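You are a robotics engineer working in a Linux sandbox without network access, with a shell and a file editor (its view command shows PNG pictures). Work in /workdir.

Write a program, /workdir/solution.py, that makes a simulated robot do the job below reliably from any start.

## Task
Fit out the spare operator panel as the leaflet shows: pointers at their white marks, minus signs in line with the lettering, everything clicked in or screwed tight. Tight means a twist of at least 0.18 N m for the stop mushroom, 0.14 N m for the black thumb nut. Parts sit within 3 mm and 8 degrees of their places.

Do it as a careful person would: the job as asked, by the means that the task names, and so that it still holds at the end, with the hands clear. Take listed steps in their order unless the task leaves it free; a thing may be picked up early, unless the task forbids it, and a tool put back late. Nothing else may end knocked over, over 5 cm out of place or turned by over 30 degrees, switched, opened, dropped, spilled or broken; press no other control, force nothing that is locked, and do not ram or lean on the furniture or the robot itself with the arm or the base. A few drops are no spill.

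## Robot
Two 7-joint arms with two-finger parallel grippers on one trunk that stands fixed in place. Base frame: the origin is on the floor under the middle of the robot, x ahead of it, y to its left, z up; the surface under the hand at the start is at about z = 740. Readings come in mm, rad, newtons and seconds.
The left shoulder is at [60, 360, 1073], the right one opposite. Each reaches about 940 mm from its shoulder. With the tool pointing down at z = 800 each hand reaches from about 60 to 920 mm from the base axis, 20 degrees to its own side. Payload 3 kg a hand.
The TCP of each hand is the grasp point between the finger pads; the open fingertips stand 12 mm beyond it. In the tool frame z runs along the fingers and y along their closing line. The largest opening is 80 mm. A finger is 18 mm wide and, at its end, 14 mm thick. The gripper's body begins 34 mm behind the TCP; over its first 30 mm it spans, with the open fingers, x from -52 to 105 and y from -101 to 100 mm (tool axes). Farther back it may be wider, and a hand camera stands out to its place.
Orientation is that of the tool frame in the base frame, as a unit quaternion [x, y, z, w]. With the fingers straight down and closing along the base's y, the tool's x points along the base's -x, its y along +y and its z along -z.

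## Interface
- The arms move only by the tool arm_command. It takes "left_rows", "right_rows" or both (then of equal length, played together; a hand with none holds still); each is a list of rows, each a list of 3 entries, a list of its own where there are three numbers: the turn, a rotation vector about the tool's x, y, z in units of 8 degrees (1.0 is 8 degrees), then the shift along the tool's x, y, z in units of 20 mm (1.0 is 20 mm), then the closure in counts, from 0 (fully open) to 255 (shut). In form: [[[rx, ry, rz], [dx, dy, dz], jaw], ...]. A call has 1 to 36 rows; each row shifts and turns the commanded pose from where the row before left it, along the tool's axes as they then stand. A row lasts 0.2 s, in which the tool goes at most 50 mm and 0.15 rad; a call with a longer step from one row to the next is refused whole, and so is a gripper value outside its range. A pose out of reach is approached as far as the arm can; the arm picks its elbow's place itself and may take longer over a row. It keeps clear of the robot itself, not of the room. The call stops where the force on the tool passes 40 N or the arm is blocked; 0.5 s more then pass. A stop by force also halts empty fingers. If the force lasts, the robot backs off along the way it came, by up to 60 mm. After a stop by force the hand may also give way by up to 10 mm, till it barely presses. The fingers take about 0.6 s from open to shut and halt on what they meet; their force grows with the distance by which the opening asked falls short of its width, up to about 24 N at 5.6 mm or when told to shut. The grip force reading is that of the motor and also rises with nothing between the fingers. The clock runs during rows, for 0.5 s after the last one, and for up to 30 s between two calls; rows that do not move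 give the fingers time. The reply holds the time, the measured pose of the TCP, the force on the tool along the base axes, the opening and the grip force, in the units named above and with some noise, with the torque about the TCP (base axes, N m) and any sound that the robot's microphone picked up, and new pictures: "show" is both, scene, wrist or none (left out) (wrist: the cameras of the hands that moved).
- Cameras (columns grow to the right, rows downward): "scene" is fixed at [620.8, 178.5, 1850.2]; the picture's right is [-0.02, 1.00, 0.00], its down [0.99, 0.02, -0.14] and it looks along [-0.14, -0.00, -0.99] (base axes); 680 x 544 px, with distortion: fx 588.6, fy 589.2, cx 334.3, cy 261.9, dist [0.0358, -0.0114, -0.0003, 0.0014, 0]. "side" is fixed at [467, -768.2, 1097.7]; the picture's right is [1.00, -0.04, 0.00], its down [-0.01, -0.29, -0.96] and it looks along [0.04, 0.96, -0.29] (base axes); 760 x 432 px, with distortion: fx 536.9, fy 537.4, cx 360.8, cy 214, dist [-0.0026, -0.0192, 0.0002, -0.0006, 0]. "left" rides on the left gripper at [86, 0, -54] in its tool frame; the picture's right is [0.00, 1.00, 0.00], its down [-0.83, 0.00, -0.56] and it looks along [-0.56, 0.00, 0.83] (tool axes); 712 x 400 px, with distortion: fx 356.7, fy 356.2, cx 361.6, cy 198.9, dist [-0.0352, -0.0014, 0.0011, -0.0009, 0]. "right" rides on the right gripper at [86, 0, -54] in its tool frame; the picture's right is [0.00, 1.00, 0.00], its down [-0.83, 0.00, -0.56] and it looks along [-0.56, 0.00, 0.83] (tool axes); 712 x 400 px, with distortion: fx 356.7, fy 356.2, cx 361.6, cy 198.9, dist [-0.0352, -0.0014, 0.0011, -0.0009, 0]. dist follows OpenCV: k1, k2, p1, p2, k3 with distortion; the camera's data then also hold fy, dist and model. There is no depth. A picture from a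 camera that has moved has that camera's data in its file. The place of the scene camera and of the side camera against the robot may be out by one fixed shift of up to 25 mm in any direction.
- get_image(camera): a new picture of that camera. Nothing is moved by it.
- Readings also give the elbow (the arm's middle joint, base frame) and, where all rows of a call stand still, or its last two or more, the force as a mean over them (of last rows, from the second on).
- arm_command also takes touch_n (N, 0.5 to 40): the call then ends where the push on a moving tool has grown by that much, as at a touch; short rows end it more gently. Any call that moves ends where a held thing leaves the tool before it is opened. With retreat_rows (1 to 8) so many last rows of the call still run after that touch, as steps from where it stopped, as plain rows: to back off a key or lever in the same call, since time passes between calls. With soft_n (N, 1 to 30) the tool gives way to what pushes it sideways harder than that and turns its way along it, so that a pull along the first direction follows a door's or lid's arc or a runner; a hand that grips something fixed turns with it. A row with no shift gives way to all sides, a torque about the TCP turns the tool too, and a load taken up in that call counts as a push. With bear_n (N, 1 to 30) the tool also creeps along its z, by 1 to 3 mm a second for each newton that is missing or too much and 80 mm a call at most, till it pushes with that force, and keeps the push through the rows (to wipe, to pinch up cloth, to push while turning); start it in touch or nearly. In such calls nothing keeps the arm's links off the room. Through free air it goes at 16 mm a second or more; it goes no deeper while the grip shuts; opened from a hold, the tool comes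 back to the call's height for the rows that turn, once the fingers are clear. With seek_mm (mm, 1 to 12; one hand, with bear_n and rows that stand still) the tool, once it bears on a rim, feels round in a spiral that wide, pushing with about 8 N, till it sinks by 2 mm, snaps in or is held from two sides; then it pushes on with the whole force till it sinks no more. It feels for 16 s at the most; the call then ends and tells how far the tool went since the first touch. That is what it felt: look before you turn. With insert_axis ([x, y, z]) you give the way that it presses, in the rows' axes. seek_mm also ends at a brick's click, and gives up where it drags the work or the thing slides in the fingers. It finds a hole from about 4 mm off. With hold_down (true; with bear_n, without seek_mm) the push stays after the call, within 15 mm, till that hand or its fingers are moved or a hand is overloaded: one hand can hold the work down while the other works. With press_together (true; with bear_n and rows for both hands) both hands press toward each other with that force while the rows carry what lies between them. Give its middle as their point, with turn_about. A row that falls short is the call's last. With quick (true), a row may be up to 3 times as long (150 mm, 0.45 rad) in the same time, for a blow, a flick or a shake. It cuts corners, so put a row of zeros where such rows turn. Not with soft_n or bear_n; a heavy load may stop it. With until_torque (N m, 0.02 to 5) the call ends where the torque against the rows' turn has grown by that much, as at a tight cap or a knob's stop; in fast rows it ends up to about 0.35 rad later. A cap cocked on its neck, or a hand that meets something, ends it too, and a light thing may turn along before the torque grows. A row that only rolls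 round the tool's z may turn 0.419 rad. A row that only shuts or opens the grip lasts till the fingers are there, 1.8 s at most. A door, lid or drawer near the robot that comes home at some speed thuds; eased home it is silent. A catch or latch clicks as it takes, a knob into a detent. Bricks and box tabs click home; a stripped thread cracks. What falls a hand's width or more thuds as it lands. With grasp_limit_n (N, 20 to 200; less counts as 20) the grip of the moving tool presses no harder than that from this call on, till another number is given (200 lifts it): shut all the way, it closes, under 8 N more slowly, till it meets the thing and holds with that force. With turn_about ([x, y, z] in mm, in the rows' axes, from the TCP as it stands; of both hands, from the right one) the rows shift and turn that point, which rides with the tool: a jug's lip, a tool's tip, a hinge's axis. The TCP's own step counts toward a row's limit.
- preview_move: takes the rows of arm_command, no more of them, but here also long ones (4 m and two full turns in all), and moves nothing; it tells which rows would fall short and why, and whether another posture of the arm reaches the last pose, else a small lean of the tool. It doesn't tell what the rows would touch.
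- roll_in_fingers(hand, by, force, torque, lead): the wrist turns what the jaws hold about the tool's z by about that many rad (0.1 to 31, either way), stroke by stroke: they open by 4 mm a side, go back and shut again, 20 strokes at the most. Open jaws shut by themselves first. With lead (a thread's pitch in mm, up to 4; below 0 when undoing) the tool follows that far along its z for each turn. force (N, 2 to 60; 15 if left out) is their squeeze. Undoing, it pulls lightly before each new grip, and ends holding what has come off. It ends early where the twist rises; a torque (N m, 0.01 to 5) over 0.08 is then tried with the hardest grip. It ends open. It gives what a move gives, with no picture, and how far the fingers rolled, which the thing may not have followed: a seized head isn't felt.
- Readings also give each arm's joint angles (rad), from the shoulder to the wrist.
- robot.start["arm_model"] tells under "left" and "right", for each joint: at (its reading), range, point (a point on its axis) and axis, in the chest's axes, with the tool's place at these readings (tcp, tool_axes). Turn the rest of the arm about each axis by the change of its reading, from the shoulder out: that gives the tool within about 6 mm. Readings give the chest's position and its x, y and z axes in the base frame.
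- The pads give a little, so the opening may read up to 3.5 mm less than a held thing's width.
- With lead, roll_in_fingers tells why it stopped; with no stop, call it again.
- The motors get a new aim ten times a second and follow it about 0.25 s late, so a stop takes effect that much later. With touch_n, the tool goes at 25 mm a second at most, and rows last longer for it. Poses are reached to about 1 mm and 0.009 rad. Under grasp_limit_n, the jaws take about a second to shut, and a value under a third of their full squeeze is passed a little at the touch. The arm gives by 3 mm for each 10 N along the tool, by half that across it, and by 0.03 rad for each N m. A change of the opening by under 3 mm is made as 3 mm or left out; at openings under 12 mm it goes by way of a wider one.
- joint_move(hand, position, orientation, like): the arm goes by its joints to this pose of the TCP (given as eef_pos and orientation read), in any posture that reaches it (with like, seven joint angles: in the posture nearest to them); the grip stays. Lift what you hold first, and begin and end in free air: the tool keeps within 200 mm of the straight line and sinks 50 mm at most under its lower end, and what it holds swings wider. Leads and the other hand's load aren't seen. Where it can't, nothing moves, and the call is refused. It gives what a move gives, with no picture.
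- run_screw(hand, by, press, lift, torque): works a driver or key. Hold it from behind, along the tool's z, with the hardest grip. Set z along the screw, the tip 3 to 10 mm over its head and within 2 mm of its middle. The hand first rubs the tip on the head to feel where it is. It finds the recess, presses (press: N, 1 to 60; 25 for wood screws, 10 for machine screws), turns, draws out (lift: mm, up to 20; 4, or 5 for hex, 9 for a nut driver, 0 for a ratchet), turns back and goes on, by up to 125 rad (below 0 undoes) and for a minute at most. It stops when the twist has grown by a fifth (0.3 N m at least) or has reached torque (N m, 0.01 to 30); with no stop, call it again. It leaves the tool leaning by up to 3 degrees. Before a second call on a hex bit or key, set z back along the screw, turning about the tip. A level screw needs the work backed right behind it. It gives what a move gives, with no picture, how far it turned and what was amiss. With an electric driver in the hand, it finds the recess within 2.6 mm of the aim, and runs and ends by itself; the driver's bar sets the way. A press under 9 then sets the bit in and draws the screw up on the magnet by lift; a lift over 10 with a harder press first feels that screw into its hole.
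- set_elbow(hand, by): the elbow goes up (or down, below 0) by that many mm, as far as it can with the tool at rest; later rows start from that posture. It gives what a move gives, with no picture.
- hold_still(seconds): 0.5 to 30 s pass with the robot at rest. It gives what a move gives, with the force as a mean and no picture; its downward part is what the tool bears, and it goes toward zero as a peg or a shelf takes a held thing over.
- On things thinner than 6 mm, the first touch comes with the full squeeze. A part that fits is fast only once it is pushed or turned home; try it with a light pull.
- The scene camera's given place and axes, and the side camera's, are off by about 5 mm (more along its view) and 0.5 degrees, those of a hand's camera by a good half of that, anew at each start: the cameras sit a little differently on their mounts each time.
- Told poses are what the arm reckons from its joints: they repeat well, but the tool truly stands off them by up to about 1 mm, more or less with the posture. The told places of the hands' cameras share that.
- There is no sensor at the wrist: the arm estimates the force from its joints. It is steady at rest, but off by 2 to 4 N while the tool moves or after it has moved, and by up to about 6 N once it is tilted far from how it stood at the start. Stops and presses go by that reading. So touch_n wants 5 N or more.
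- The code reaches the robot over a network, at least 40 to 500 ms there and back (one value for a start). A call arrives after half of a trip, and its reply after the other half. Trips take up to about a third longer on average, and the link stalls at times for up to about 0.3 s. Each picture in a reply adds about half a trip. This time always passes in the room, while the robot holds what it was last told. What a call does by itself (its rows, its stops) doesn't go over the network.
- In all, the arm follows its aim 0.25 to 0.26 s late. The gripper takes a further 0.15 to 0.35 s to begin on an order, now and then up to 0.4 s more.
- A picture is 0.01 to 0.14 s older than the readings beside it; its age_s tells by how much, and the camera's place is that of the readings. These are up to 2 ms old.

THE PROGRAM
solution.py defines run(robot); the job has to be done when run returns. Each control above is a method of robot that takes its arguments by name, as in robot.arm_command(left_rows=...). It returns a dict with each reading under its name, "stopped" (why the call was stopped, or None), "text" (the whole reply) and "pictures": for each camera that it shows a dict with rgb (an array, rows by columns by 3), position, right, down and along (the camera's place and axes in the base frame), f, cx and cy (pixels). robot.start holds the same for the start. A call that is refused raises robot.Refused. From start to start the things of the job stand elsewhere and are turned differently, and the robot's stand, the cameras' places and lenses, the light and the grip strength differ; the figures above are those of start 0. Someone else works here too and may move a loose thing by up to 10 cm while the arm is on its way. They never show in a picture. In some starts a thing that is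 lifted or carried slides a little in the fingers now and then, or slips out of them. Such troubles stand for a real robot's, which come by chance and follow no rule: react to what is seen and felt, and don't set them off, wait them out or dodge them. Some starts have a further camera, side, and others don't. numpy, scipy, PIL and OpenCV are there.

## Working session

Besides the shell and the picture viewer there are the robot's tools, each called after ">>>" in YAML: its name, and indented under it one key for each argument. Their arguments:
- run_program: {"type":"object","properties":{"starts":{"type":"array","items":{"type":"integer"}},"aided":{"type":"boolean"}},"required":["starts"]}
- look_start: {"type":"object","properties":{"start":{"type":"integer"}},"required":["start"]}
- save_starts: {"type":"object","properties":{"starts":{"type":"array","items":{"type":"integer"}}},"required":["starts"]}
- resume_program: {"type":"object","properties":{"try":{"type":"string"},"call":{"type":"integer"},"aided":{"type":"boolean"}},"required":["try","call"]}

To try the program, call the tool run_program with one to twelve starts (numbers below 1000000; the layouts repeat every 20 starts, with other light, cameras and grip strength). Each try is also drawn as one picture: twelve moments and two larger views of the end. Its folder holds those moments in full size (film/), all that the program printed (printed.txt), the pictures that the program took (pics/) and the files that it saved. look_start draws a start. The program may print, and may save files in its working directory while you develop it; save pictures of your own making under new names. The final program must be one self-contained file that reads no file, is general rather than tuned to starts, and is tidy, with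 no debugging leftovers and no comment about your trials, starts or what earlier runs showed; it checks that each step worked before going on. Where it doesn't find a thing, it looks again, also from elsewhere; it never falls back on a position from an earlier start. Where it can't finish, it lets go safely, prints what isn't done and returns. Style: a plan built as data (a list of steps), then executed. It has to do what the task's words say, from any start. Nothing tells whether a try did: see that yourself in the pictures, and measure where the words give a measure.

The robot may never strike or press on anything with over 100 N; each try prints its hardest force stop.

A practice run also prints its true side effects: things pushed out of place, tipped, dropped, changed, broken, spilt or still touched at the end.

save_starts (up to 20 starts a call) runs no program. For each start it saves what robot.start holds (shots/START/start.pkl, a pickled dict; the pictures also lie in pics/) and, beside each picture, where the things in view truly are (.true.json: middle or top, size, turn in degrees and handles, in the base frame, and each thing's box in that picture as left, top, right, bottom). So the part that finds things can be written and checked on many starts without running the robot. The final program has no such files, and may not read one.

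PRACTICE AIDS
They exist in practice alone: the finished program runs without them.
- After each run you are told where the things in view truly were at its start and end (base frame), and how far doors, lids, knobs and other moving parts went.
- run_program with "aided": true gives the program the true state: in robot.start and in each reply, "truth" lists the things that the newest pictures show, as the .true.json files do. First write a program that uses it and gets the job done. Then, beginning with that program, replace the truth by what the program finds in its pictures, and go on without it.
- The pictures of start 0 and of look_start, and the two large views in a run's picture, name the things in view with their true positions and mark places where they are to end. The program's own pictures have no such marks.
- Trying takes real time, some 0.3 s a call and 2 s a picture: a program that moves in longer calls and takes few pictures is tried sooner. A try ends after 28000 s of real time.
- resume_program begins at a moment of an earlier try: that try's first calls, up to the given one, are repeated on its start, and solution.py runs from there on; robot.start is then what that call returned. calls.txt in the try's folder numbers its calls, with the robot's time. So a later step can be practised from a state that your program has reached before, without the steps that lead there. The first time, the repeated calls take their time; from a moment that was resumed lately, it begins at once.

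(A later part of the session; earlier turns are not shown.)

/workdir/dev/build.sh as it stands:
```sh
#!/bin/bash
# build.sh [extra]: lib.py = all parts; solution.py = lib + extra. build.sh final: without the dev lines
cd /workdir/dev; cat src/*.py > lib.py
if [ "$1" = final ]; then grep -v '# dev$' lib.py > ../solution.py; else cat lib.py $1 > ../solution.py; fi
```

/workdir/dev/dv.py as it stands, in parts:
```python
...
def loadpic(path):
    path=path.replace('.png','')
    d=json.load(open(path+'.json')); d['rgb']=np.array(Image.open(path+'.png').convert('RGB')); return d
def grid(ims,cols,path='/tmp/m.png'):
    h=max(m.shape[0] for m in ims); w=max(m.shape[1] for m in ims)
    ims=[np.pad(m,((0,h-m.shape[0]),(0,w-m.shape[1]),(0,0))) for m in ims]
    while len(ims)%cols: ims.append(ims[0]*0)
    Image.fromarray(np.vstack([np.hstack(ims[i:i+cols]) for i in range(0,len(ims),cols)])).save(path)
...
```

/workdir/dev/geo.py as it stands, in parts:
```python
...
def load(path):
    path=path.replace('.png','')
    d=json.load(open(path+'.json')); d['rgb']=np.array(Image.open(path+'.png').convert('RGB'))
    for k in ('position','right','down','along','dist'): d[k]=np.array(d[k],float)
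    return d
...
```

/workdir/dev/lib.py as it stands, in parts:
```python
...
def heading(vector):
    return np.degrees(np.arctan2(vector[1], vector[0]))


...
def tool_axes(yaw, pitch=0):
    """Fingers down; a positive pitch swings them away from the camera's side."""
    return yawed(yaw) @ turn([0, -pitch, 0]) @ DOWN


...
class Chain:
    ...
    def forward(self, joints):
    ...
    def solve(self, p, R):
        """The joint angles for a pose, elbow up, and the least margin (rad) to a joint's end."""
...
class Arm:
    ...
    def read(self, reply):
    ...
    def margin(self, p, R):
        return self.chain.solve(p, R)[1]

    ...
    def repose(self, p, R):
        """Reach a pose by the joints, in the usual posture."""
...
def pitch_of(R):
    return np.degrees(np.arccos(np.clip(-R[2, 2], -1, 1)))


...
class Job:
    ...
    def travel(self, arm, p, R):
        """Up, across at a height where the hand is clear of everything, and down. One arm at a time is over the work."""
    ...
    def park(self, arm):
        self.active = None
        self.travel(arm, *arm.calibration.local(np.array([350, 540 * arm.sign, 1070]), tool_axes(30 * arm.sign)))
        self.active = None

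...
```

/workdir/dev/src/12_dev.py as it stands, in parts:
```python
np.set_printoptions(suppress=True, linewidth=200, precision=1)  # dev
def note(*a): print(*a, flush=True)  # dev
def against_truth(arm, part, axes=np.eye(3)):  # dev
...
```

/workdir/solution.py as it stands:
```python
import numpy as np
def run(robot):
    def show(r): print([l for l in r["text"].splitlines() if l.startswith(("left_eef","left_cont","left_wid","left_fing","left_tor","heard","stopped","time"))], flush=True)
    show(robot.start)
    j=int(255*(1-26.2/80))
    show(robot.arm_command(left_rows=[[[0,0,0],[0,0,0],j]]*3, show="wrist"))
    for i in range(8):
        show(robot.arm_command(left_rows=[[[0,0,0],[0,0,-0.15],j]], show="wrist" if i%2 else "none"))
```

View /tmp/m.png

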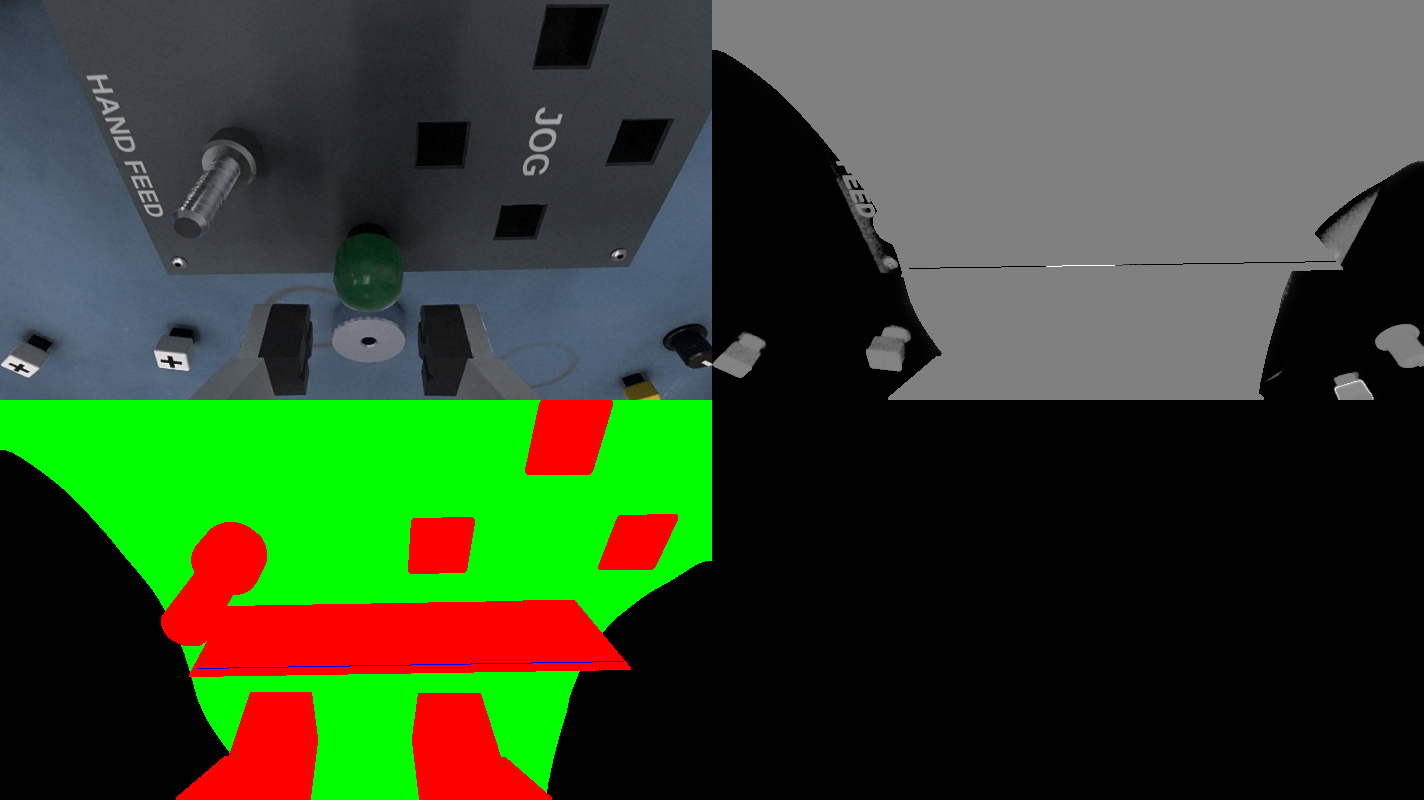

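>>> resume_program:
  try: "018_start1"
  call: 515

```text
start 1: the program ran to its end; ended at 993 s after 9 calls; force stops 0; side effects: none; picture: runs/019_start1/film.png
truly, at the start (base frame, mm): stop collar middle [677.0, 309.0, 745.0], turned -150.0 degrees; scale ring middle [779.0, -223.0, 744.0], turned 7.0 degrees; hand feed wheel middle [793.0, 4.0, 748.0], turned -61.0 degrees; green lamp lens middle [792.0, 271.0, 751.0], turned -115.0 degrees; orange lamp lens middle [462.0, 397.0, 751.0], turned 118.0 degrees; red lamp lens middle [477.0, 6.0, 751.0], turned 156.0 degrees; green push button middle [441.0, 278.0, 753.0], turned 97.0 degrees; red push button middle [785.0, 341.0, 753.0], turned 108.0 degrees; white push button middle [780.0, 160.0, 753.0], turned 164.0 degrees; blue push button middle [615.0, 231.0, 753.0], turned -61.0 degrees; pointer knob middle [609.0, 432.0, 749.0], turned -123.0 degrees; pointer knob middle [499.0, 128.0, 749.0], turned 144.0 degrees; pointer knob middle [593.0, -209.0, 749.0], turned 151.0 degrees; white plus keycap middle [650.0, -343.0, 750.0], turned -20.0 degrees; yellow minus keycap middle [682.0, -431.0, 750.0], turned -161.0 degrees; yellow minus keycap middle [765.0, -302.0, 750.0], turned -62.0 degrees
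truly, at the end (base frame, mm): stop collar middle [677.0, 309.0, 745.0], turned -150.0 degrees; scale ring middle [779.0, -223.0, 744.0], turned 7.0 degrees; hand feed wheel middle [793.0, 4.0, 748.0], turned -61.0 degrees; green lamp lens middle [683.0, 62.0, 790.0], turned 155.0 degrees; orange lamp lens middle [683.0, 22.0, 790.0], turned -48.0 degrees; red lamp lens middle [683.0, -18.0, 790.0], turned 128.0 degrees; green push button middle [570.0, 135.0, 788.0], turned 98.0 degrees; red push button middle [570.0, 87.0, 788.0], turned 107.0 degrees; white push button middle [570.0, 39.0, 788.0], turned 150.0 degrees; blue push button middle [570.0, -9.0, 788.0], turned -76.0 degrees; pointer knob middle [629.0, -38.0, 798.0], turned -83.0 degrees; pointer knob middle [629.0, 66.0, 798.0], turned -86.0 degrees; pointer knob middle [629.0, 14.0, 798.0], turned -86.0 degrees; white plus keycap middle [650.0, -343.0, 750.0], turned -20.0 degrees; yellow minus keycap middle [682.0, -431.0, 750.0], turned -161.0 degrees; yellow minus keycap middle [765.0, -302.0, 750.0], turned -62.0 degrees
['time: 981.5', 'left_eef_pos: [629.3, -37.3, 803.7]', 'left_contact_force: [-2.2, 1.6, 6.4]', 'left_torque: [0.09, 0.11, 0.36]', 'left_width: 19.2', 'left_finger_force: 24.8']
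['time: 983.1', 'left_eef_pos: [629.1, -37.2, 802.4]', 'left_contact_force: [-1.0, -0.3, 1.8]', 'left_torque: [0.12, 0.1, 0.33]', 'left_width: 26.7', 'left_finger_force: 24.8']
['time: 984.4', 'left_eef_pos: [629.2, -37.4, 805.4]', 'left_contact_force: [-0.3, 0.4, 0.3]', 'left_torque: [0.1, 0.14, 0.14]', 'left_width: 24.8', 'left_finger_force: 2.3', 'stopped in row 1 (left hand): the held thing left the tool; the commanded pose is now the measured one']
['time: 985.4', 'left_eef_pos: [629.1, -37.5, 807.7]', 'left_contact_force: [-1.2, 0.6, -1.2]', 'left_torque: [0.08, 0.07, 0.13]', 'left_width: 26.7', 'left_finger_force: 0.1']
['time: 986.6', 'left_eef_pos: [629.2, -37.4, 811.0]', 'left_contact_force: [-0.9, 0.8, -1.3]', 'left_torque: [-0.02, 0.09, 0.11]', 'left_width: 26.7', 'left_finger_force: 0.0']
['time: 987.7', 'left_eef_pos: [629.1, -37.5, 814.8]', 'left_contact_force: [-0.3, 1.0, -0.9]', 'left_torque: [0.04, 0.16, 0.07]', 'left_width: 26.7', 'left_finger_force: 0.0']
['time: 989.0', 'left_eef_pos: [629.0, -37.5, 817.4]', 'left_contact_force: [-1.0, 1.0, -0.5]', 'left_torque: [0.0, 0.06, 0.15]', 'left_width: 26.7', 'left_finger_force: 0.0']
['time: 990.0', 'left_eef_pos: [629.2, -37.4, 819.7]', 'left_contact_force: [0.0, 0.2, -0.4]', 'left_torque: [0.02, 0.07, 0.11]', 'left_width: 26.7', 'left_finger_force: 0.0']
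['time: 991.2', 'left_eef_pos: [629.0, -37.3, 823.9]', 'left_contact_force: [0.1, 0.8, -0.1]', 'left_torque: [-0.08, 0.05, 0.07]', 'left_width: 26.7', 'left_finger_force: 0.1']
['time: 992.2', 'left_eef_pos: [629.2, -37.4, 825.9]', 'left_contact_force: [0.2, 1.0, -1.5]', 'left_torque: [-0.07, 0.09, 0.14]', 'left_width: 26.7', 'left_finger_force: 0.1']
```

```bash
cd /workdir/dev; ls ../runs/019_start1/pics | tail; cat > t_a.py <<'E'
from dv import *
fs=sorted(glob.glob('../runs/019_start1/pics/*left.png'))[-5:-1]
grid([cv2.resize((255*(loadpic(f)['rgb'][150:400,200:520]/255.)**0.6).astype(np.uint8),None,fx=2,fy=2,interpolation=cv2.INTER_CUBIC) for f in fs],2)
E
python t_a.py
```

```text
573_left.json
573_left.png
575_left.json
575_left.png
577_left.json
577_left.png
579_left.json
579_left.png
581_left.json
581_left.png
```

View /tmp/m.png

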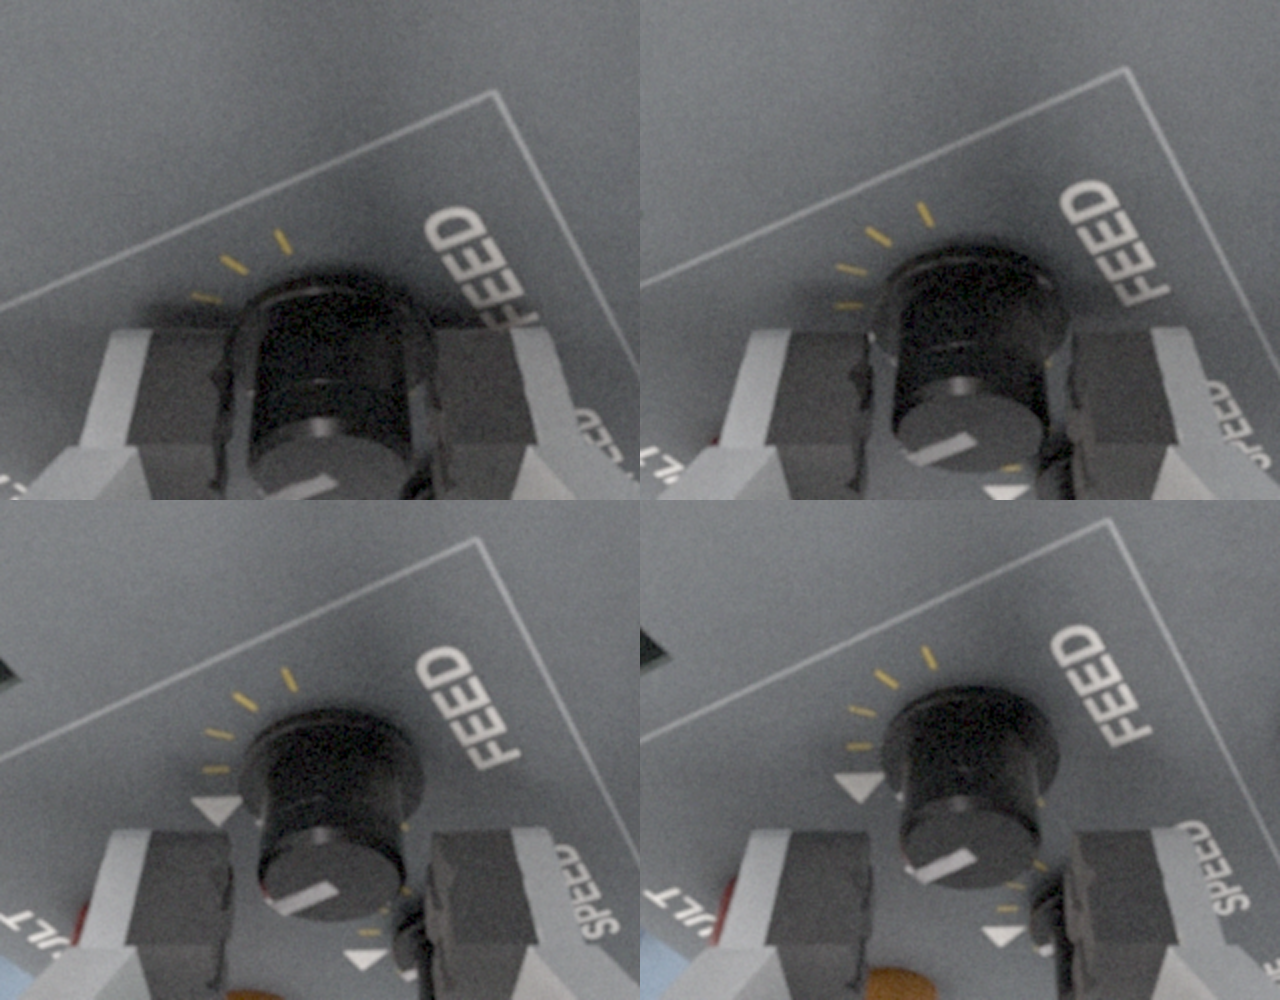

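```bash
cd /workdir/dev; python - <<'E'
import re
s=open('src/12_dev.py').read()
s=s.replace("def note(*a): print(*a, flush=True)  # dev","def note(*a): print(*a, file=open('log.txt', 'a'), flush=True)  # dev")
open('src/12_dev.py','w').write(s)
E
cat > x_drift.py <<'E'
def run(robot):
    job = Job(robot); rng = np.random.default_rng(int(abs(robot.start["left_eef_pos"][0])*10))
    for arm in job.arms: job.park(arm)
    arm = job.arms[0]
    job.room.front[:] = 260; job.room.leaning[:] = True
    mode = rng.integers(0,1)
    for i in range(70):
        while True:
            p = np.array([rng.uniform(-310,100), rng.uniform(-150,450), 130]) if i%2 else np.array([rng.uniform(-60,60), rng.uniform(-140,140), 130])
            R = tool_axes(rng.uniform(-180,180), rng.choice([0,0,0,-40,20]) if i%2 else 0)
            if arm.margin(p,R)>0.15: break
        try: job.travel(arm,p,R)
        except Trouble as t: note("trouble",t)
        q=arm.chain.solve(p,R)[0]
        note(i,p.round(),"yaw %4.0f pitch %3.0f"%(heading(R[:,1])-90,pitch_of(R)),np.array2string(arm.joints,precision=2),np.array2string(q,precision=2),"%.1f"%np.linalg.norm(arm.p-p))
        if i>=30 and abs(arm.joints[2]-q[2])>0.4:
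            t=arm.reply["time"]
            if i%4<2:
                try: arm.read(robot.set_elbow(hand="left",by=300)); note("   elbow",np.array2string(arm.joints,precision=2),arm.p-p,arm.reply["time"]-t,arm.reply["text"].splitlines()[-1][:150])
                except robot.Refused as e: note("   refused",e)
            if abs(arm.joints[2]-q[2])>0.4:
                path=np.array([arm.chain.forward(j)[0] for j in np.linspace(arm.joints,q,9)]); note("   dev",abs(path-p).max(0))
                try: arm.repose(p,R); note("    t",arm.reply["time"]-t)
                except Trouble as t: note("   trouble",t)
E
./build.sh x_drift.py
```

```text
(no output)
```

>>> run_program:
  starts: [5,7]

```text
start 5: the program ran to its end; ended at 293 s after 96 calls; force stops 0; side effects: none; picture: runs/020_start5/film.png
truly, at the start (base frame, mm): stop collar middle [751.0, 47.0, 745.0], turned 21.0 degrees; scale ring middle [740.0, -330.0, 744.0], turned -163.0 degrees; hand feed wheel middle [493.0, -337.0, 748.0], turned 17.0 degrees; green lamp lens middle [374.0, 115.0, 751.0], turned -99.0 degrees; orange lamp lens middle [651.0, 122.0, 751.0], turned 35.0 degrees; red lamp lens middle [592.0, 269.0, 751.0], turned -97.0 degrees; green push button middle [480.0, 207.0, 753.0], turned 123.0 degrees; red push button middle [403.0, -69.0, 753.0], turned -152.0 degrees; white push button middle [756.0, 235.0, 753.0], turned 107.0 degrees; blue push button middle [588.0, 134.0, 753.0], turned 171.0 degrees; pointer knob middle [691.0, 326.0, 749.0], turned -136.0 degrees; pointer knob middle [438.0, 89.0, 749.0], turned 134.0 degrees; pointer knob middle [565.0, -413.0, 749.0], turned -70.0 degrees; white plus keycap middle [655.0, -325.0, 750.0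], turned -110.0 degrees; yellow minus keycap middle [751.0, -110.0, 750.0], turned 25.0 degrees; yellow minus keycap middle [631.0, -399.0, 750.0], turned 114.0 degrees
truly, at the end (base frame, mm): stop collar middle [751.0, 47.0, 745.0], turned 21.0 degrees; scale ring middle [740.0, -330.0, 744.0], turned -163.0 degrees; hand feed wheel middle [493.0, -337.0, 748.0], turned 17.0 degrees; green lamp lens middle [374.0, 115.0, 751.0], turned -99.0 degrees; orange lamp lens middle [651.0, 122.0, 751.0], turned 35.0 degrees; red lamp lens middle [592.0, 269.0, 751.0], turned -97.0 degrees; green push button middle [480.0, 207.0, 753.0], turned 123.0 degrees; red push button middle [403.0, -69.0, 753.0], turned -152.0 degrees; white push button middle [756.0, 235.0, 753.0], turned 107.0 degrees; blue push button middle [588.0, 134.0, 753.0], turned 171.0 degrees; pointer knob middle [691.0, 326.0, 749.0], turned -136.0 degrees; pointer knob middle [438.0, 89.0, 749.0], turned 134.0 degrees; pointer knob middle [565.0, -413.0, 749.0], turned -70.0 degrees; white plus keycap middle [655.0, -325.0, 750.0], turned -110.0 degrees; yellow minus keycap middle [751.0, -110.0, 750.0], turned 25.0 degrees; yellow minus keycap middle [631.0, -399.0, 750.0], turned 114.0 degrees

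start 7: the program ran to its end; ended at 320 s after 101 calls; force stops 0; side effects: none; picture: runs/020_start7/film.png
truly, at the start (base frame, mm): stop collar middle [728.0, 90.0, 745.0], turned -30.0 degrees; scale ring middle [352.0, -52.0, 744.0], turned 148.0 degrees; hand feed wheel middle [563.0, -206.0, 748.0], turned -139.0 degrees; green lamp lens middle [670.0, 378.0, 751.0], turned 8.0 degrees; orange lamp lens middle [518.0, 378.0, 751.0], turned -65.0 degrees; red lamp lens middle [682.0, 216.0, 751.0], turned 82.0 degrees; green push button middle [395.0, 134.0, 753.0], turned -107.0 degrees; red push button middle [453.0, 50.0, 753.0], turned -117.0 degrees; white push button middle [717.0, 398.0, 753.0], turned 36.0 degrees; blue push button middle [571.0, 430.0, 753.0], turned 159.0 degrees; pointer knob middle [639.0, 278.0, 749.0], turned 62.0 degrees; pointer knob middle [412.0, 372.0, 749.0], turned 107.0 degrees; pointer knob middle [780.0, -232.0, 749.0], turned -122.0 degrees; white plus keycap middle [438.0, -220.0, 750.0], turned 169.0 degrees; yellow minus keycap middle [427.0, -8.0, 750.0], turned 69.0 degrees; yellow minus keycap middle [765.0, -286.0, 750.0], turned 122.0 degrees
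truly, at the end (base frame, mm): stop collar middle [728.0, 90.0, 745.0], turned -30.0 degrees; scale ring middle [352.0, -52.0, 744.0], turned 148.0 degrees; hand feed wheel middle [563.0, -206.0, 748.0], turned -139.0 degrees; green lamp lens middle [670.0, 378.0, 751.0], turned 8.0 degrees; orange lamp lens middle [518.0, 378.0, 751.0], turned -65.0 degrees; red lamp lens middle [682.0, 216.0, 751.0], turned 82.0 degrees; green push button middle [395.0, 134.0, 753.0], turned -107.0 degrees; red push button middle [453.0, 50.0, 753.0], turned -117.0 degrees; white push button middle [717.0, 398.0, 753.0], turned 36.0 degrees; blue push button middle [571.0, 430.0, 753.0], turned 159.0 degrees; pointer knob middle [639.0, 278.0, 749.0], turned 62.0 degrees; pointer knob middle [412.0, 372.0, 749.0], turned 107.0 degrees; pointer knob middle [780.0, -232.0, 749.0], turned -122.0 degrees; white plus keycap middle [438.0, -220.0, 750.0], turned 169.0 degrees; yellow minus keycap middle [427.0, -8.0, 750.0], turned 69.0 degrees; yellow minus keycap middle [765.0, -286.0, 750.0], turned 122.0 degrees
```

```bash
cd /workdir; cut -c1-170 runs/020_start7/log.txt | sed 's/  */ /g' | head -110
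```

```text
0 [ 33. 121. 130.] yaw -111 pitch 0 [ 0.31 0.48 0.07 1.81 -0.04 0.85 -1.55] [ 0.33 0.48 0.05 1.82 -0.03 0.85 -1.55] 1.8
1 [-116. 263. 130.] yaw -189 pitch 20 [-0.02 0.17 0.22 2.25 -0.01 1.07 -3.07] [ 0.2 0.17 0. 2.24 0.02 1.08 -3.1 ] 1.0
2 [-35. 83. 130.] yaw -148 pitch 0 [ 0.3 0.36 0.18 2.01 -0.09 0.77 -2.04] [ 0.4 0.36 0.08 2.01 -0.04 0.77 -2.08] 1.3
3 [-85. 161. 130.] yaw -33 pitch 40 [ 0.53 0.55 -0.12 1.69 -0.05 1.6 -0.16] [ 0.36 0.54 0.08 1.69 -0.13 1.61 -0.09] 0.6
4 [ 35. -3. 130.] yaw -79 pitch 0 [ 0.5 0.64 0.05 1.54 -0.04 0.96 -0.82] [ 0.47 0.65 0.09 1.54 -0.07 0.96 -0.8 ] 1.8
5 [-10. 288. 130.] yaw -78 pitch 0 [ 0.16 0.26 -0.03 2.16 0.01 0.72 -1.23] [ 0.15 0.26 -0.02 2.16 0.01 0.72 -1.24] 1.7
6 [ 45. 32. 130.] yaw -203 pitch 0 [ 0.2 0.65 0.36 1.57 -0.26 0.96 -2.9 ] [ 0.42 0.62 0.08 1.58 -0.06 0.94 -3.02] 0.8
7 [-58. 64. 130.] yaw -117 pitch 0 [ 0.35 0.33 0.17 2.05 -0.07 0.76 -1.47] [ 0.43 0.33 0.1 2.06 -0.05 0.76 -1.48] 1.0
8 [-36. -21. 130.] yaw -146 pitch 0 [ 0.42 0.51 0.22 1.78 -0.15 0.87 -1.83] [ 0.51 0.5 0.12 1.78 -0.08 0.86 -1.88] 0.9
9 [-182. 157. 130.] yaw 42 pitch 20 [ 0.71 -0.07 -0.18 2.63 -0.67 0.57 1.84] [ 0.34 -0.07 0.19 2.63 -0.63 0.56 1.8 ] 1.1
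10 [-13. 74. 130.] yaw -148 pitch 0 [ 0.34 0.42 0.14 1.91 -0.08 0.81 -2.06] [ 0.4 0.42 0.08 1.92 -0.04 0.81 -2.08] 1.4
11 [-288. 14. 130.] yaw -238 pitch 0 [ 0.39 -0.04 0.51 2.57 0.03 0.6 -3.29] [ 0.66 -0.03 0.23 2.57 0.01 0.61 -3.27] 1.8
12 [-37. -6. 130.] yaw -141 pitch 0 [ 0.46 0.48 0.15 1.82 -0.08 0.85 -1.81] [ 0.5 0.47 0.11 1.83 -0.07 0.84 -1.82] 1.9
13 [-157. -98. 130.] yaw 9 pitch 0 [ 1.03 0.4 -0.2 1.96 0.1 0.79 0.93] [ 0.63 0.4 0.21 1.96 -0.12 0.8 1.07] 1.3
14 [ 2. -24. 130.] yaw -76 pitch 0 [ 0.61 0.59 -0.02 1.62 0.01 0.93 -0.74] [ 0.5 0.59 0.11 1.63 -0.08 0.92 -0.69] 1.6
15 [-120. 126. 130.] yaw -254 pitch 40 [ 0.47 0.08 -0.04 2.48 1.45 0.52 0.98] [0.43 0.08 0. 2.48 1.43 0.52 1. ] 0.9
16 [ 44. 109. 130.] yaw -20 pitch 0 [ 0.53 0.53 -0.15 1.74 0.1 0.88 -0.02] [ 0.34 0.52 0.05 1.75 -0.03 0.87 0.06] 0.9
17 [-242. 97. 130.] yaw -90 pitch 0 [ 0.6 -0.1 0.08 2.66 0.01 0.58 -0.9 ] [ 0.5 -0.1 0.18 2.65 0.03 0.59 -0.91] 0.9
18 [-38. 135. 130.] yaw -46 pitch 0 [ 0.52 0.29 -0.12 2.11 0.04 0.74 -0.44] [ 0.34 0.29 0.06 2.11 -0.03 0.74 -0.39] 0.9
19 [-62. 202. 130.] yaw 13 pitch 0 [ 0.57 0.19 -0.27 2.28 0.09 0.68 0.47] [ 0.27 0.18 0.03 2.28 -0.01 0.68 0.54] 1.1
20 [ 8. -24. 130.] yaw -226 pitch 0 [ 0.27 0.65 0.39 1.59 -0.29 0.96 -3.19] [ 0.5 0.61 0.11 1.6 -0.08 0.94 -3.31] 1.2
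21 [-178. 416. 130.] yaw -105 pitch 40 [ 0.1 -0.15 -0.07 2.74 -1.17 0.75 -0.83] [-0.04 -0.15 0.08 2.74 -1.15 0.74 -0.84] 1.4
22 [ 48. 129. 130.] yaw -96 pitch 0 [ 0.22 0.51 0.15 1.77 -0.1 0.87 -1.26] [ 0.32 0.51 0.04 1.77 -0.03 0.87 -1.31] 1.9
23 [-205. -72. 130.] yaw -108 pitch 0 [ 0.51 0.28 0.36 2.15 -0.14 0.73 -0.92] [ 0.67 0.27 0.2 2.16 -0.08 0.72 -0.96] 1.3
24 [-39. 67. 130.] yaw 44 pitch 0 [ 0.6 0.37 -0.1 2. 0.04 0.78 1.24] [ 0.42 0.37 0.09 2. -0.04 0.78 1.3 ] 0.6
25 [ 61. 124. 130.] yaw 62 pitch 40 [0.18 0.68 0.01 1.52 0.7 1.25 0.95] [0.13 0.68 0.08 1.52 0.65 1.24 0.97] 0.9
26 [-23. 82. 130.] yaw -17 pitch 0 [ 0.45 0.38 0.02 1.97 -0.01 0.8 0.18] [ 0.4 0.38 0.08 1.97 -0.04 0.79 0.21] 1.0
27 [ 89. 330. 130.] yaw 47 pitch 20 [ 0.46 0.47 -0.41 1.96 -0.19 0.54 1.1 ] [ 0.19 0.45 -0.12 1.94 -0.42 0.58 1.25] 1.1
28 [ 18. 128. 130.] yaw -82 pitch 0 [ 0.17 0.45 0.22 1.89 -0.13 0.83 -0.97] [ 0.33 0.43 0.05 1.89 -0.03 0.82 -1.03] 0.5
29 [ 53. -58. 130.] yaw -117 pitch 0 [ 0.37 0.84 0.33 1.25 -0.28 1.1 -1.31] [ 0.53 0.81 0.08 1.26 -0.07 1.08 -1.41] 1.0
30 [-58. 85. 130.] yaw 9 pitch 0 [ 0.53 0.3 -0.04 2.1 0.02 0.74 0.63] [ 0.41 0.3 0.09 2.1 -0.04 0.74 0.68] 0.8
31 [-45. 178. 130.] yaw 63 pitch 40 [ 0.2 0.37 -0.04 2.02 0.75 1.14 0.79] [0.12 0.37 0.03 2.02 0.73 1.13 0.8 ] 1.0
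32 [ -56. -106. 130.] yaw -109 pitch 0 [ 0.53 0.62 0.24 1.6 -0.18 0.94 -1.07] [ 0.62 0.61 0.13 1.6 -0.1 0.94 -1.11] 1.8
33 [-169. -142. 130.] yaw 41 pitch 40 [0.59 0.54 0.17 1.78 0.72 1.05 1.02] [0.54 0.55 0.23 1.78 0.69 1.04 1.03] 0.7
34 [ -9. -72. 130.] yaw -109 pitch 0 [ 0.47 0.67 0.24 1.52 -0.18 0.98 -1.14] [ 0.56 0.66 0.12 1.52 -0.09 0.97 -1.19] 0.6
35 [-254. 36. 130.] yaw -170 pitch 20 [ 0.09 0.09 0.62 2.4 0.28 0.9 -2.44] [ 0.56 0.08 0.15 2.39 0.33 0.93 -2.47] 0.8
 dev [0.6 0.7 1.3]
 reposed [ 0.2 0.8 -0.1] [ 0.5 0.1 0.3 2.4 0.3 0.9 -2.5]
 t 1.6999999999999886
36 [ 51. -102. 130.] yaw -210 pitch 0 [ 0.56 0.92 0.13 1.06 -0.12 1.16 -2.98] [ 0.59 0.92 0.09 1.06 -0.08 1.16 -3. ] 1.0
37 [-28. 182. 130.] yaw -80 pitch 20 [ 0.35 0.25 -0.08 2.22 0.61 0.6 -1.61] [ 0.2 0.25 0.07 2.22 0.55 0.59 -1.58] 0.8
38 [-41. -61. 130.] yaw -3 pitch 0 [ 0.96 0.58 -0.34 1.68 0.23 0.92 0.48] [ 0.56 0.56 0.13 1.69 -0.09 0.9 0.67] 1.3
 dev [1.9 2.6 7.9]
 reposed [0.4 0.8 0.1] [ 0.6 0.6 0.1 1.7 -0.1 0.9 0.7]
 t 1.8999999999999773
39 [ 29. 286. 130.] yaw -75 pitch 40 [ 0.27 0.57 0.02 1.69 -0.6 1.35 -0.73] [ 0.31 0.57 -0.03 1.69 -0.58 1.34 -0.75] 0.4
40 [ -8. 134. 130.] yaw 81 pitch 0 [ 0.51 0.37 -0.13 2. 0.06 0.78 1.77] [ 0.33 0.36 0.05 2. -0.03 0.78 1.82] 1.5
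41 [ 93. -63. 130.] yaw -216 pitch 0 [ 0.24 1.09 0.66 0.92 -0.59 1.29 -3.02] [ 0.53 0.99 0.07 0.93 -0.06 1.22 -3.19] 1.4
 elbow [ 0.46 1. 0.2 0.93 -0.17 1.23 -3.15] [-1. -0.7 1.2] 1.9000000000000057 chest axes: [[1.0, 0.0, 0.0], [0.0, 1.0, 0.0001], [0.0, -0.0001, 1.0]]
42 [ 60. 93. 130.] yaw 79 pitch 0 [ 0.98 0.71 -0.7 1.63 0.52 0.99 1.49] [ 0.35 0.58 0.06 1.65 -0.04 0.91 1.81] 1.2
 dev [ 6.4 8.4 25.8]
 reposed [ 0.3 0.7 -0.2] [ 0.4 0.6 0. 1.6 -0. 0.9 1.8]
 t 2.3000000000000114
43 [-120. -44. 130.] yaw 49 pitch 0 [ 0.54 0.36 0.2 2.01 -0.11 0.78 1.64] [ 0.57 0.37 0.17 2. -0.09 0.78 1.64] 1.6
44 [ 30. 52. 130.] yaw -44 pitch 0 [ 0.15 0.59 0.38 1.69 -0.26 0.91 -0.14] [ 0.41 0.55 0.08 1.7 -0.05 0.89 -0.26] 1.3
45 [-107. -25. 130.] yaw -174 pitch 0 [-0.11 0.53 0.86 1.98 -0.53 0.87 -2. ] [ 0.54 0.36 0.16 2.01 -0.08 0.77 -2.29] 1.5
 elbow [ 0.15 0.42 0.57 2. -0.3 0.81 -2.13] [ 0.2 -1.5 1.2] 1.6999999999999886 chest axes: [[1.0, 0.0, 0.0001], [0.0, 1.0, 0.0001], [-0.0001, -0.0001, 1.0]]
 dev [1.7 1.4 5. ]
 reposed [-0.1 0.3 0.2] [ 0.5 0.4 0.2 2. -0.1 0.8 -2.3]
 t 3.299999999999983
46 [ 22. 26. 130.] yaw -175 pitch 0 [ 0.38 0.57 0.15 1.67 -0.1 0.92 -2.48] [ 0.44 0.57 0.09 1.67 -0.06 0.91 -2.5 ] 0.8
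47 [-112. -19. 130.] yaw -34 pitch 40 [ 0.81 0.79 -0.2 1.28 0.16 1.78 0.01] [ 0.58 0.79 0.13 1.27 -0.01 1.78 0.12] 1.6
48 [ 17. -18. 130.] yaw 52 pitch 0 [ 1. 0.7 -0.53 1.57 0.41 0.99 1.25] [ 0.49 0.62 0.1 1.58 -0.07 0.94 1.53] 1.0
 elbow [ 0.92 0.67 -0.43 1.57 0.33 0.97 1.29] [ 0.6 0.5 -0.3] 1.3999999999999773 chest axes: [[1.0, 0.0, 0.0], [0.0, 1.0, 0.0], [0.0, 0.0, 1.0]]
 dev [ 2.3 4. 12.4]
 reposed [-0.1 0.6 -0.2] [ 0.5 0.6 0.1 1.6 -0.1 0.9 1.5]
 t 3.3999999999999773
49 [-224. 155. 130.] yaw -82 pitch 0 [ 0.22 -0.16 0.33 2.71 0.09 0.58 -0.97] [ 0.42 -0.15 0.12 2.71 0.03 0.58 -0.93] 0.8
50 [ 4. -105. 130.] yaw -128 pitch 0 [ 0.41 0.81 0.38 1.32 -0.3 1.08 -1.41] [ 0.6 0.76 0.11 1.34 -0.09 1.05 -1.51] 1.7
51 [-91. 246. 130.] yaw -259 pitch 40 [-0.04 0.09 0.13 2.46 1.14 0.73 0.92] [ 0.17 0.09 -0.08 2.46 1.15 0.75 0.92] 0.3
52 [ 11. -110. 130.] yaw -20 pitch 0 [ 0.55 0.81 0.19 1.27 -0.15 1.08 0.41] [ 0.61 0.8 0.1 1.28 -0.09 1.07 0.37] 1.3
53 [ 53. 443. 130.] yaw -118 pitch 20 [-0.6 0.59 0.47 1.7 0.03 1.13 -2.26] [-0.12 0.54 -0.09 1.68 0.34 1.17 -2.45] 1.2
 elbow [-0.41 0.55 0.24 1.7 0.16 1.14 -2.34] [-1. 0.7 -0.5] 1.5 chest axes: [[1.0, 0.0, 0.0], [0.0, 1.0, 0.0001], [0.0, -0.0001, 1.0]]
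54 [ 1. -51. 130.] yaw 5 pitch 0 [ 0.63 0.64 -0. 1.55 0. 0.95 0.71] [ 0.53 0.64 0.11 1.55 -0.08 0.96 0.76] 0.4
55 [ 87. 43. 130.] yaw -86 pitch 20 [ 0.06 0.7 0.42 1.59 0.08 0.75 -1.19] [ 0.3 0.66 0.12 1.58 0.34 0.78 -1.33] 0.7
56 [ -20. -124. 130.] yaw -216 pitch 0 [ 0.26 0.86 0.66 1.35 -0.54 1.12 -2.79] [ 0.63 0.74 0.12 1.38 -0.1 1.03 -3. ] 0.6
 elbow [ 0.49 0.77 0.31 1.36 -0.25 1.05 -2.93] [-0.1 -1. -0.6] 1.599999999999966 chest axes: [[1.0, 0.0, 0.0001], [0.0, 1.0, 0.0001], [-0.0001, -0.0001, 1.0]]
57 [-271. 105. 130.] yaw -19 pitch 0 [ 0.69 -0.18 0.02 2.74 -0. 0.57 0.38] [ 0.55 -0.18 0.16 2.74 0.05 0.58 0.33] 1.3
58 [ 60. -120. 130.] yaw -91 pitch 0 [ 0.59 1.04 0.12 0.85 -0.11 1.26 -0.9 ] [ 0.62 1.03 0.07 0.86 -0.07 1.25 -0.91] 0.6
59 [ 80. 101. 130.] yaw -186 pitch 40 [ 0.52 0.54 -0.26 1.93 -1.13 0.01 -1.78] [ 0.81 0.58 -0.5 2.04 -0.39 -0.09 -2.37] 1.2
60 [-28. 11. 130.] yaw 35 pitch 0 [ 0.9 0.5 -0.36 1.83 0.22 0.86 1.05] [ 0.48 0.47 0.11 1.84 -0.06 0.84 1.23] 1.0
 elbow [ 0.9 0.5 -0.36 1.83 0.22 0.86 1.05] [-0.1 -1. 0.1] 1.1999999999999886 chest axes: [[1.0, 0.0, 0.0], [0.0, 1.0, 0.0], [0.0, 0.0, 1.0]]
 dev [2. 1.3 7.7]
 reposed [-0.2 -1.2 0.1] [ 0.5 0.5 0.1 1.8 -0.1 0.8 1.2]
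 t 3.1000000000000227
61 [ 41. -35. 130.] yaw 14 pitch 20 [ 0.62 0.62 -0.02 1.66 -0.42 0.68 1.17] [ 0.61 0.62 0. 1.65 -0.42 0.68 1.17] 1.9
62 [-10. 123. 130.] yaw -124 pitch 0 [-0.13 0.43 0.56 1.98 -0.3 0.82 -1.57] [ 0.35 0.37 0.06 1.99 -0.03 0.78 -1.74] 1.2
 dev [2.8 0.4 7.8]
 reposed [0.1 0.4 0.2] [ 0.3 0.4 0.1 2. -0. 0.8 -1.7]
 t 1.8999999999999773
63 [-195. 182. 130.] yaw -85 pitch 20 [ 0.27 -0.14 0.16 2.73 0.74 0.49 -1.7 ] [ 0.44 -0.14 -0.02 2.73 0.7 0.48 -1.68] 1.3
64 [-21. 10. 130.] yaw 9 pitch 0 [ 0.56 0.48 0.01 1.8 -0.01 0.86 0.74] [ 0.47 0.49 0.1 1.81 -0.06 0.85 0.77] 1.3
65 [-193. 408. 130.] yaw -95 pitch 20 [-0.06 -0.16 -0.17 2.69 0.45 0.77 -2.24] [-0. -0.16 -0.23 2.69 0.43 0.77 -2.23] 1.3
66 [ 13. -35. 130.] yaw -172 pitch 0 [ 0.48 0.65 0.15 1.54 -0.11 0.96 -2.34] [ 0.51 0.64 0.11 1.55 -0.08 0.96 -2.36] 1.6
67 [-206. 26. 130.] yaw 29 pitch 40 [ 0.68 0.27 -0.14 2.15 0.68 1.21 0.64] [0.42 0.27 0.13 2.16 0.61 1.17 0.68] 0.8
68 [ 15. -64. 130.] yaw 12 pitch 0 [ 0.82 0.72 -0.25 1.44 0.19 1.02 0.72] [ 0.54 0.7 0.11 1.44 -0.09 1. 0.87] 1.1
69 [-249. 32. 130.] yaw 65 pitch 0 [ 1.18 0. -0.38 2.54 -0. 0.6 1.93] [ 0.61 -0. 0.19 2.53 0. 0.61 1.92] 1.9
 elbow [ 1.18 0. -0.38 2.53 0. 0.61 1.92] [ 0.9 0. -1.3] 1.099999999999966 chest axes: [[1.0, 0.0, 0.0], [0.0, 1.0, 0.0], [0.0, 0.0, 1.0]]
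 dev [0.6 0.1 1.8]
 reposed [ 0. 0.4 -0.5] [ 1.2 -0. -0.4 2.5 -0. 0.6 1.9]
 t 3.2999999999999545
```

```bash
cd /workdir; for s in 1 9 4 6 2; do grep -B3 -A4 "out of reach\|reposed" runs/018_start$s/printed.txt | cut -c1-240; echo ======; done; grep -A6 "STEP orange" runs/018_start14/printed.txt | cut -c1-240 | head -24; python - <<'E'
import pickle
d=pickle.load(open('/workdir/shots/0/start.pkl','rb')); print(d['arm_model']['left']['range'],d['arm_model']['right']['range'])
E
```

```text
  move left [-300.4  -51.4  -34.8] cost 5.4 yaw -36 pitch -40 w 22 doubt 0.0 -> [ -8. 143.   0.] pitch 54
   near [0.3 0.  0. ] turn -1.2 share 0.80 match 0.90 [-0.  0.  0.] | true-est [ 0.3 -0.4 -0.2] dyaw 12.0 tilt 94
   grip [-0.1 -0.2 -0.4] w 21.1 of 22.0 [-0.7  2.   1.6]
    left hand out of reach, approached as far as the arm can: row 3 (row 3: joint 6 at its end (1 is at the shoulder); short by 17.0 mm and 0.0 rad) [-0.7  1.1  1.   2.4  0.1 -0.6 -1.2]
    left hand out of reach, approached as far as the arm can: row 1 (row 1: joint 6 at its end (1 is at the shoulder); short by 12.0 mm and 0.017 rad) [-0.7  1.1  1.   2.4  0.1 -0.6 -1.2]
    left hand out of reach, approached as far as the arm can: row 1 (row 1: joint 6 at its end (1 is at the shoulder); short by 8.0 mm and 0.0 rad) [-0.7  1.1  1.   2.4  0.  -0.6 -1.2]
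    left hand out of reach, approached as far as the arm can: row 1 (row 1: joint 6 at its end (1 is at the shoulder); short by 6.0 mm and 0.017 rad) [-0.7  1.1  1.   2.4  0.1 -0.6 -1.2]
   hold [ 0.2 -1.   0.3] [ 0.  -0.4  0. ] share 0.68 w 21.1 | true-est [ 1.2 -0.7 -1.1] dyaw -166.7 tilt 3
    left hand out of reach, approached as far as the arm can: row 3 (row 3: joint 6 at its end (1 is at the shoulder); short by 11.0 mm and 0.017 rad) [-0.7  1.1  1.   2.4  0.1 -0.6 -1.2]
    left hand out of reach, approached as far as the arm can: row 1 (row 1: joint 6 at its end (1 is at the shoulder); short by 7.0 mm and 0.017 rad) [-0.7  1.1  1.   2.4  0.1 -0.6 -1.2]
    left hand out of reach, approached as far as the arm can: row 1 (row 1: joint 6 at its end (1 is at the shoulder); short by 5.0 mm and 0.0 rad) [-0.7  1.1  1.   2.4  0.1 -0.6 -1.2]
    left hand out of reach, approached as far as the arm can: row 4 (row 4: joint 6 at its end (1 is at the shoulder); short by 3.0 mm and 0.017 rad) [-0.7  1.2  1.   2.3  0.1 -0.6 -1.3]
   down [-1.   0.1  8.8] [-0.4 -0.8  0.6] short 0.0
  move left [ -8. 143.  14.] cost 0.7 yaw -45 pitch -0 w 22 doubt 0.0 -> [ 53.   62.  -10.3] pitch 0
   sight [-10.6 142.7  14. ] tilt 0 match 0.97 share 0.76 | true-est [-0.4  0.3 -0. ] dyaw 152.2 tilt 0
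  move left [-10.6 142.7  14. ] cost 0.7 yaw -50 pitch -0 w 22 doubt 0.0 -> [ 53.   62.  -10.3] pitch 0
--
   stopped: stopped in row 9 (right hand): the force on the tool changed by as much as was asked; the  [-224.3    0.1  -31.6] [-0.1  0.3  0.5]
   down [ 0.1  0.3 -0.1] [-0.1  0.3  0.5] short 0.0
  move right [-225.     0.   -34.8] cost 5.8 yaw -122 pitch -40 w 22 doubt 0.0 -> [ -14. -146.    0.] pitch 54
    right hand out of reach, approached as far as the arm can: row 31 (row 31: joint 6, 7 at its end (1 is at the shoulder); short by 2.0 mm and 0.105 rad) [-0.3  0.3  1.   2.9  0.1 -0.6  2.1]
   reposed [0.  0.1 0.2] [ 1.6 -0.5 -0.7  2.9  1.2 -0.2  1.8]
    right hand out of reach, approached as far as the arm can: row 4 (row 4: joint 6, 7 at its end (1 is at the shoulder); short by 25.0 mm and 0.0 rad) [ 2.3 -0.6 -1.4  3.   0.6 -0.6  2.1]
   sight [-225.2    2.6  -34.8] tilt 94 match 0.87 share 0.86 | true-est [ 0.2 -0.6 -0.2] dyaw 11.5 tilt 94
  move right [-225.2    2.6  -34.8] cost 6.4 yaw -125 pitch -40 w 22 doubt 0.0 -> [ -14. -146.    0.] pitch 54
    right hand out of reach, approached as far as the arm can: row 1 (row 1: joint 6, 7 at its end (1 is at the shoulder); short by 24.0 mm and 0.017 rad) [ 2.3 -0.6 -1.5  2.9  0.6 -0.6  2.1]
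   reposed [-0.4 -0.2  0.7] [ 1.8 -0.2 -1.   2.8  0.2 -0.2 -3.5]
    right hand out of reach, approached as far as the arm can: row 1 (row 1: joint 6 at its end (1 is at the shoulder); short by 6.0 mm and 0.105 rad) [ 0.2  0.5  0.5  2.6  0.  -0.6  1.3]
    right hand out of reach, approached as far as the arm can: row 1 (row 1: joint 6 at its end (1 is at the shoulder); short by 4.0 mm and 0.07 rad) [ 0.3  0.5  0.5  2.6 -0.  -0.6  1.4]
    right hand out of reach, approached as far as the arm can: row 1 (row 1: joint 6 at its end (1 is at the shoulder); short by 5.0 mm and 0.07 rad) [ 0.2  0.5  0.5  2.6 -0.  -0.6  1.5]
   near [ 0.7 -0.3  0. ] turn -0.6 share 0.55 match 0.88 [ 0.4 -0.7  0. ] | true-est [-0.4 -0.4 -0.2] dyaw 12.1 tilt 94
    right hand out of reach, approached as far as the arm can: row 1 (row 1: joint 6 at its end (1 is at the shoulder); short by 5.0 mm and 0.07 rad) [ 0.3  0.5  0.4  2.6 -0.  -0.6  1.6]
    right hand out of reach, approached as far as the arm can: row 1 (row 1: joint 6 at its end (1 is at the shoulder); short by 5.0 mm and 0.07 rad) [ 0.3  0.5  0.5  2.6 -0.  -0.6  1.6]
    right hand out of reach, approached as far as the arm can: row 1 (row 1: joint 6 at its end (1 is at the shoulder); short by 5.0 mm and 0.087 rad) [ 0.2  0.5  0.5  2.6 -0.  -0.6  1.6]
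    right hand out of reach, approached as far as the arm can: row 10 (row 10: joint 6, 7 at its end (1 is at the shoulder); short by 5.0 mm and 0.052 rad) [ 0.3  0.5  0.4  2.6 -0.1 -0.6  2.1]
   grip [21.2  2.2 64. ] w 0.0 of 22.0 [ 0.5 -1.2 -1.7]
Trying again: the red lens wasn't gripped as meant.
STEP red lens (53, -18) attempt 1 t 480.2
  move left [-225.2    2.6  -34.8] cost 6.2 yaw -125 pitch -40 w 22 doubt 0.0 -> [ -8. 143.   0.] pitch 54
======
  move left [-301.5  -75.6  -34.8] cost 5.3 yaw -251 pitch 20 w 22 doubt 0.0 -> [ -8. 143.   0.] pitch 74
   near [0.3 1.  0. ] turn -0.5 share 0.71 match 0.90 [0.6 0.2 0. ] | true-est [ 0.3 -1.4 -0.2] dyaw 12.8 tilt 94
   grip [-0.1  0.2  0. ] w 20.5 of 22.0 [ 0.7 -0.4  0.2]
    left hand out of reach, approached as far as the arm can: row 1 (row 1: joint 6 at its end (1 is at the shoulder); short by 4.0 mm and 0.052 rad) [-0.7  0.9  1.1  2.7 -0.1 -0.6  0.6]
   reposed [0.3 0.  0.1] [0.1 0.1 0.1 2.5 2.  0.9 0.6]
   hold [-0.5 -1.  -0.7] [ 0.   0.7 -0. ] share 0.93 w 20.5 | true-est [-0.9  0.3 -1.2] dyaw -153.2 tilt 1
   stopped: stopped in row 9 (left hand): the force on the tool changed by as much as was asked; the c [-10.6 146.3  17.9] [-1.4  0.4 -2.3]
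   down [-0.4 -0.6  0.4] [-1.4  0.4 -2.3] short 0.0
  move left [ -8. 143.  14.] cost 0.9 yaw -210 pitch -0 w 22 doubt 0.0 -> [ 53.   62.  -10.3] pitch 0
======
======
======
======
STEP orange lens (53, 22) attempt 0 t 240.4
  move left [225.4 355.1 -34.8] cost 14.3 yaw -24 pitch 25 w 29 doubt 1.5 -> [-241.2 -214.1  -33.9] pitch 25
   sight [223.6 354.4 -34.8] tilt 94 match 0.88 share 0.88 | true-est [ 0.4  0.6 -0.2] dyaw 13.0 tilt 94
  move left [223.6 354.4 -34.8] cost 13.3 yaw -22 pitch 20 w 29 doubt 1.5 -> [-241.6 -213.8  -33.9] pitch 20
   near [-0.3  0.1  0. ] turn -2.6 share 0.75 match 0.94 [-0.4  0.9  0. ] | true-est [ 1.2  0.1 -0.2] dyaw 15.6 tilt 94
   grip [-0.2  0.7  0.3] w 27.6 of 29.5 [-0.7  0.6  1.2]
   hold [ 0.1 -0.3  0.1] [ 0.  -1.3  0. ] share 0.78 w 27.6 | true-est [-1.5 -0.5  0.7] dyaw 18.8 tilt 95
--
STEP orange lens (53, 22) attempt 1 t 299.5
  move left [-250.  -225.   -34.8] cost 5.6 yaw -127 pitch -40 w 22 doubt 0.0 -> [ -8. 143.   0.] pitch 54
    left hand out of reach, approached as far as the arm can: row 2 (row 2: the arm would meet the other arm; short by 23.0 mm and 0.122 rad) [ 0.6  0.9  1.1  1.5 -1.1  1.7  0.1]
Trying again: the left arm can't get there (it found no way there; nothing moved).
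STEP orange lens (53, 22) attempt 2 t 302.3
  move left [-250.  -225.   -34.8] cost 5.6 yaw -127 pitch -40 w 22 doubt 0.0 -> [ -8. 143.   0.] pitch 54
    left hand out of reach, approached as far as the arm can: row 1 (row 1: the arm would meet the other arm; short by 17.0 mm and 0.07 rad) [ 0.6  0.9  1.2  1.5 -1.1  1.8 -0. ]
Trying again: the left arm can't get there (it found no way there; nothing moved).
STEP orange lens (53, 22) attempt 3 t 304.8
  move left [-250.  -225.   -34.8] cost 5.6 yaw -127 pitch -40 w 22 doubt 0.0 -> [ -8. 143.   0.] pitch 54
    left hand out of reach, approached as far as the arm can: row 1 (row 1: the arm would meet the other arm; short by 23.0 mm and 0.087 rad) [ 0.6  0.9  1.1  1.5 -1.1  1.8 -0. ]
Trying again: the left arm can't get there (it found no way there; nothing moved).
STEP orange lens (53, 22) attempt 4 t 307.2
  move left [-250.  -225.   -34.8] cost 5.6 yaw -127 pitch -40 w 22 doubt 0.0 -> [ -8. 143.   0.] pitch 54
    left hand out of reach, approached as far as the arm can: row 1 (row 1: the arm would meet the other arm; short by 34.0 mm and 0.122 rad) [ 0.6  0.9  1.1  1.5 -1.1  1.8 -0.1]
Trying again: the left arm can't get there (it found no way there; nothing moved).
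[[-2.86234, 2.86234], [-1.72788, 1.72788], [-2.86234, 2.86234], [0.10472, 3.03687], [-2.86234, 2.86234], [-0.57596, 3.12414], [-3.64774, 2.07694]] [[-2.86234, 2.86234], [-1.72788, 1.72788], [-2.86234, 2.86234], [0.10472, 3.03687], [-2.86234, 2.86234], [-0.57596, 3.12414], [-3.64774, 2.07694]]
```

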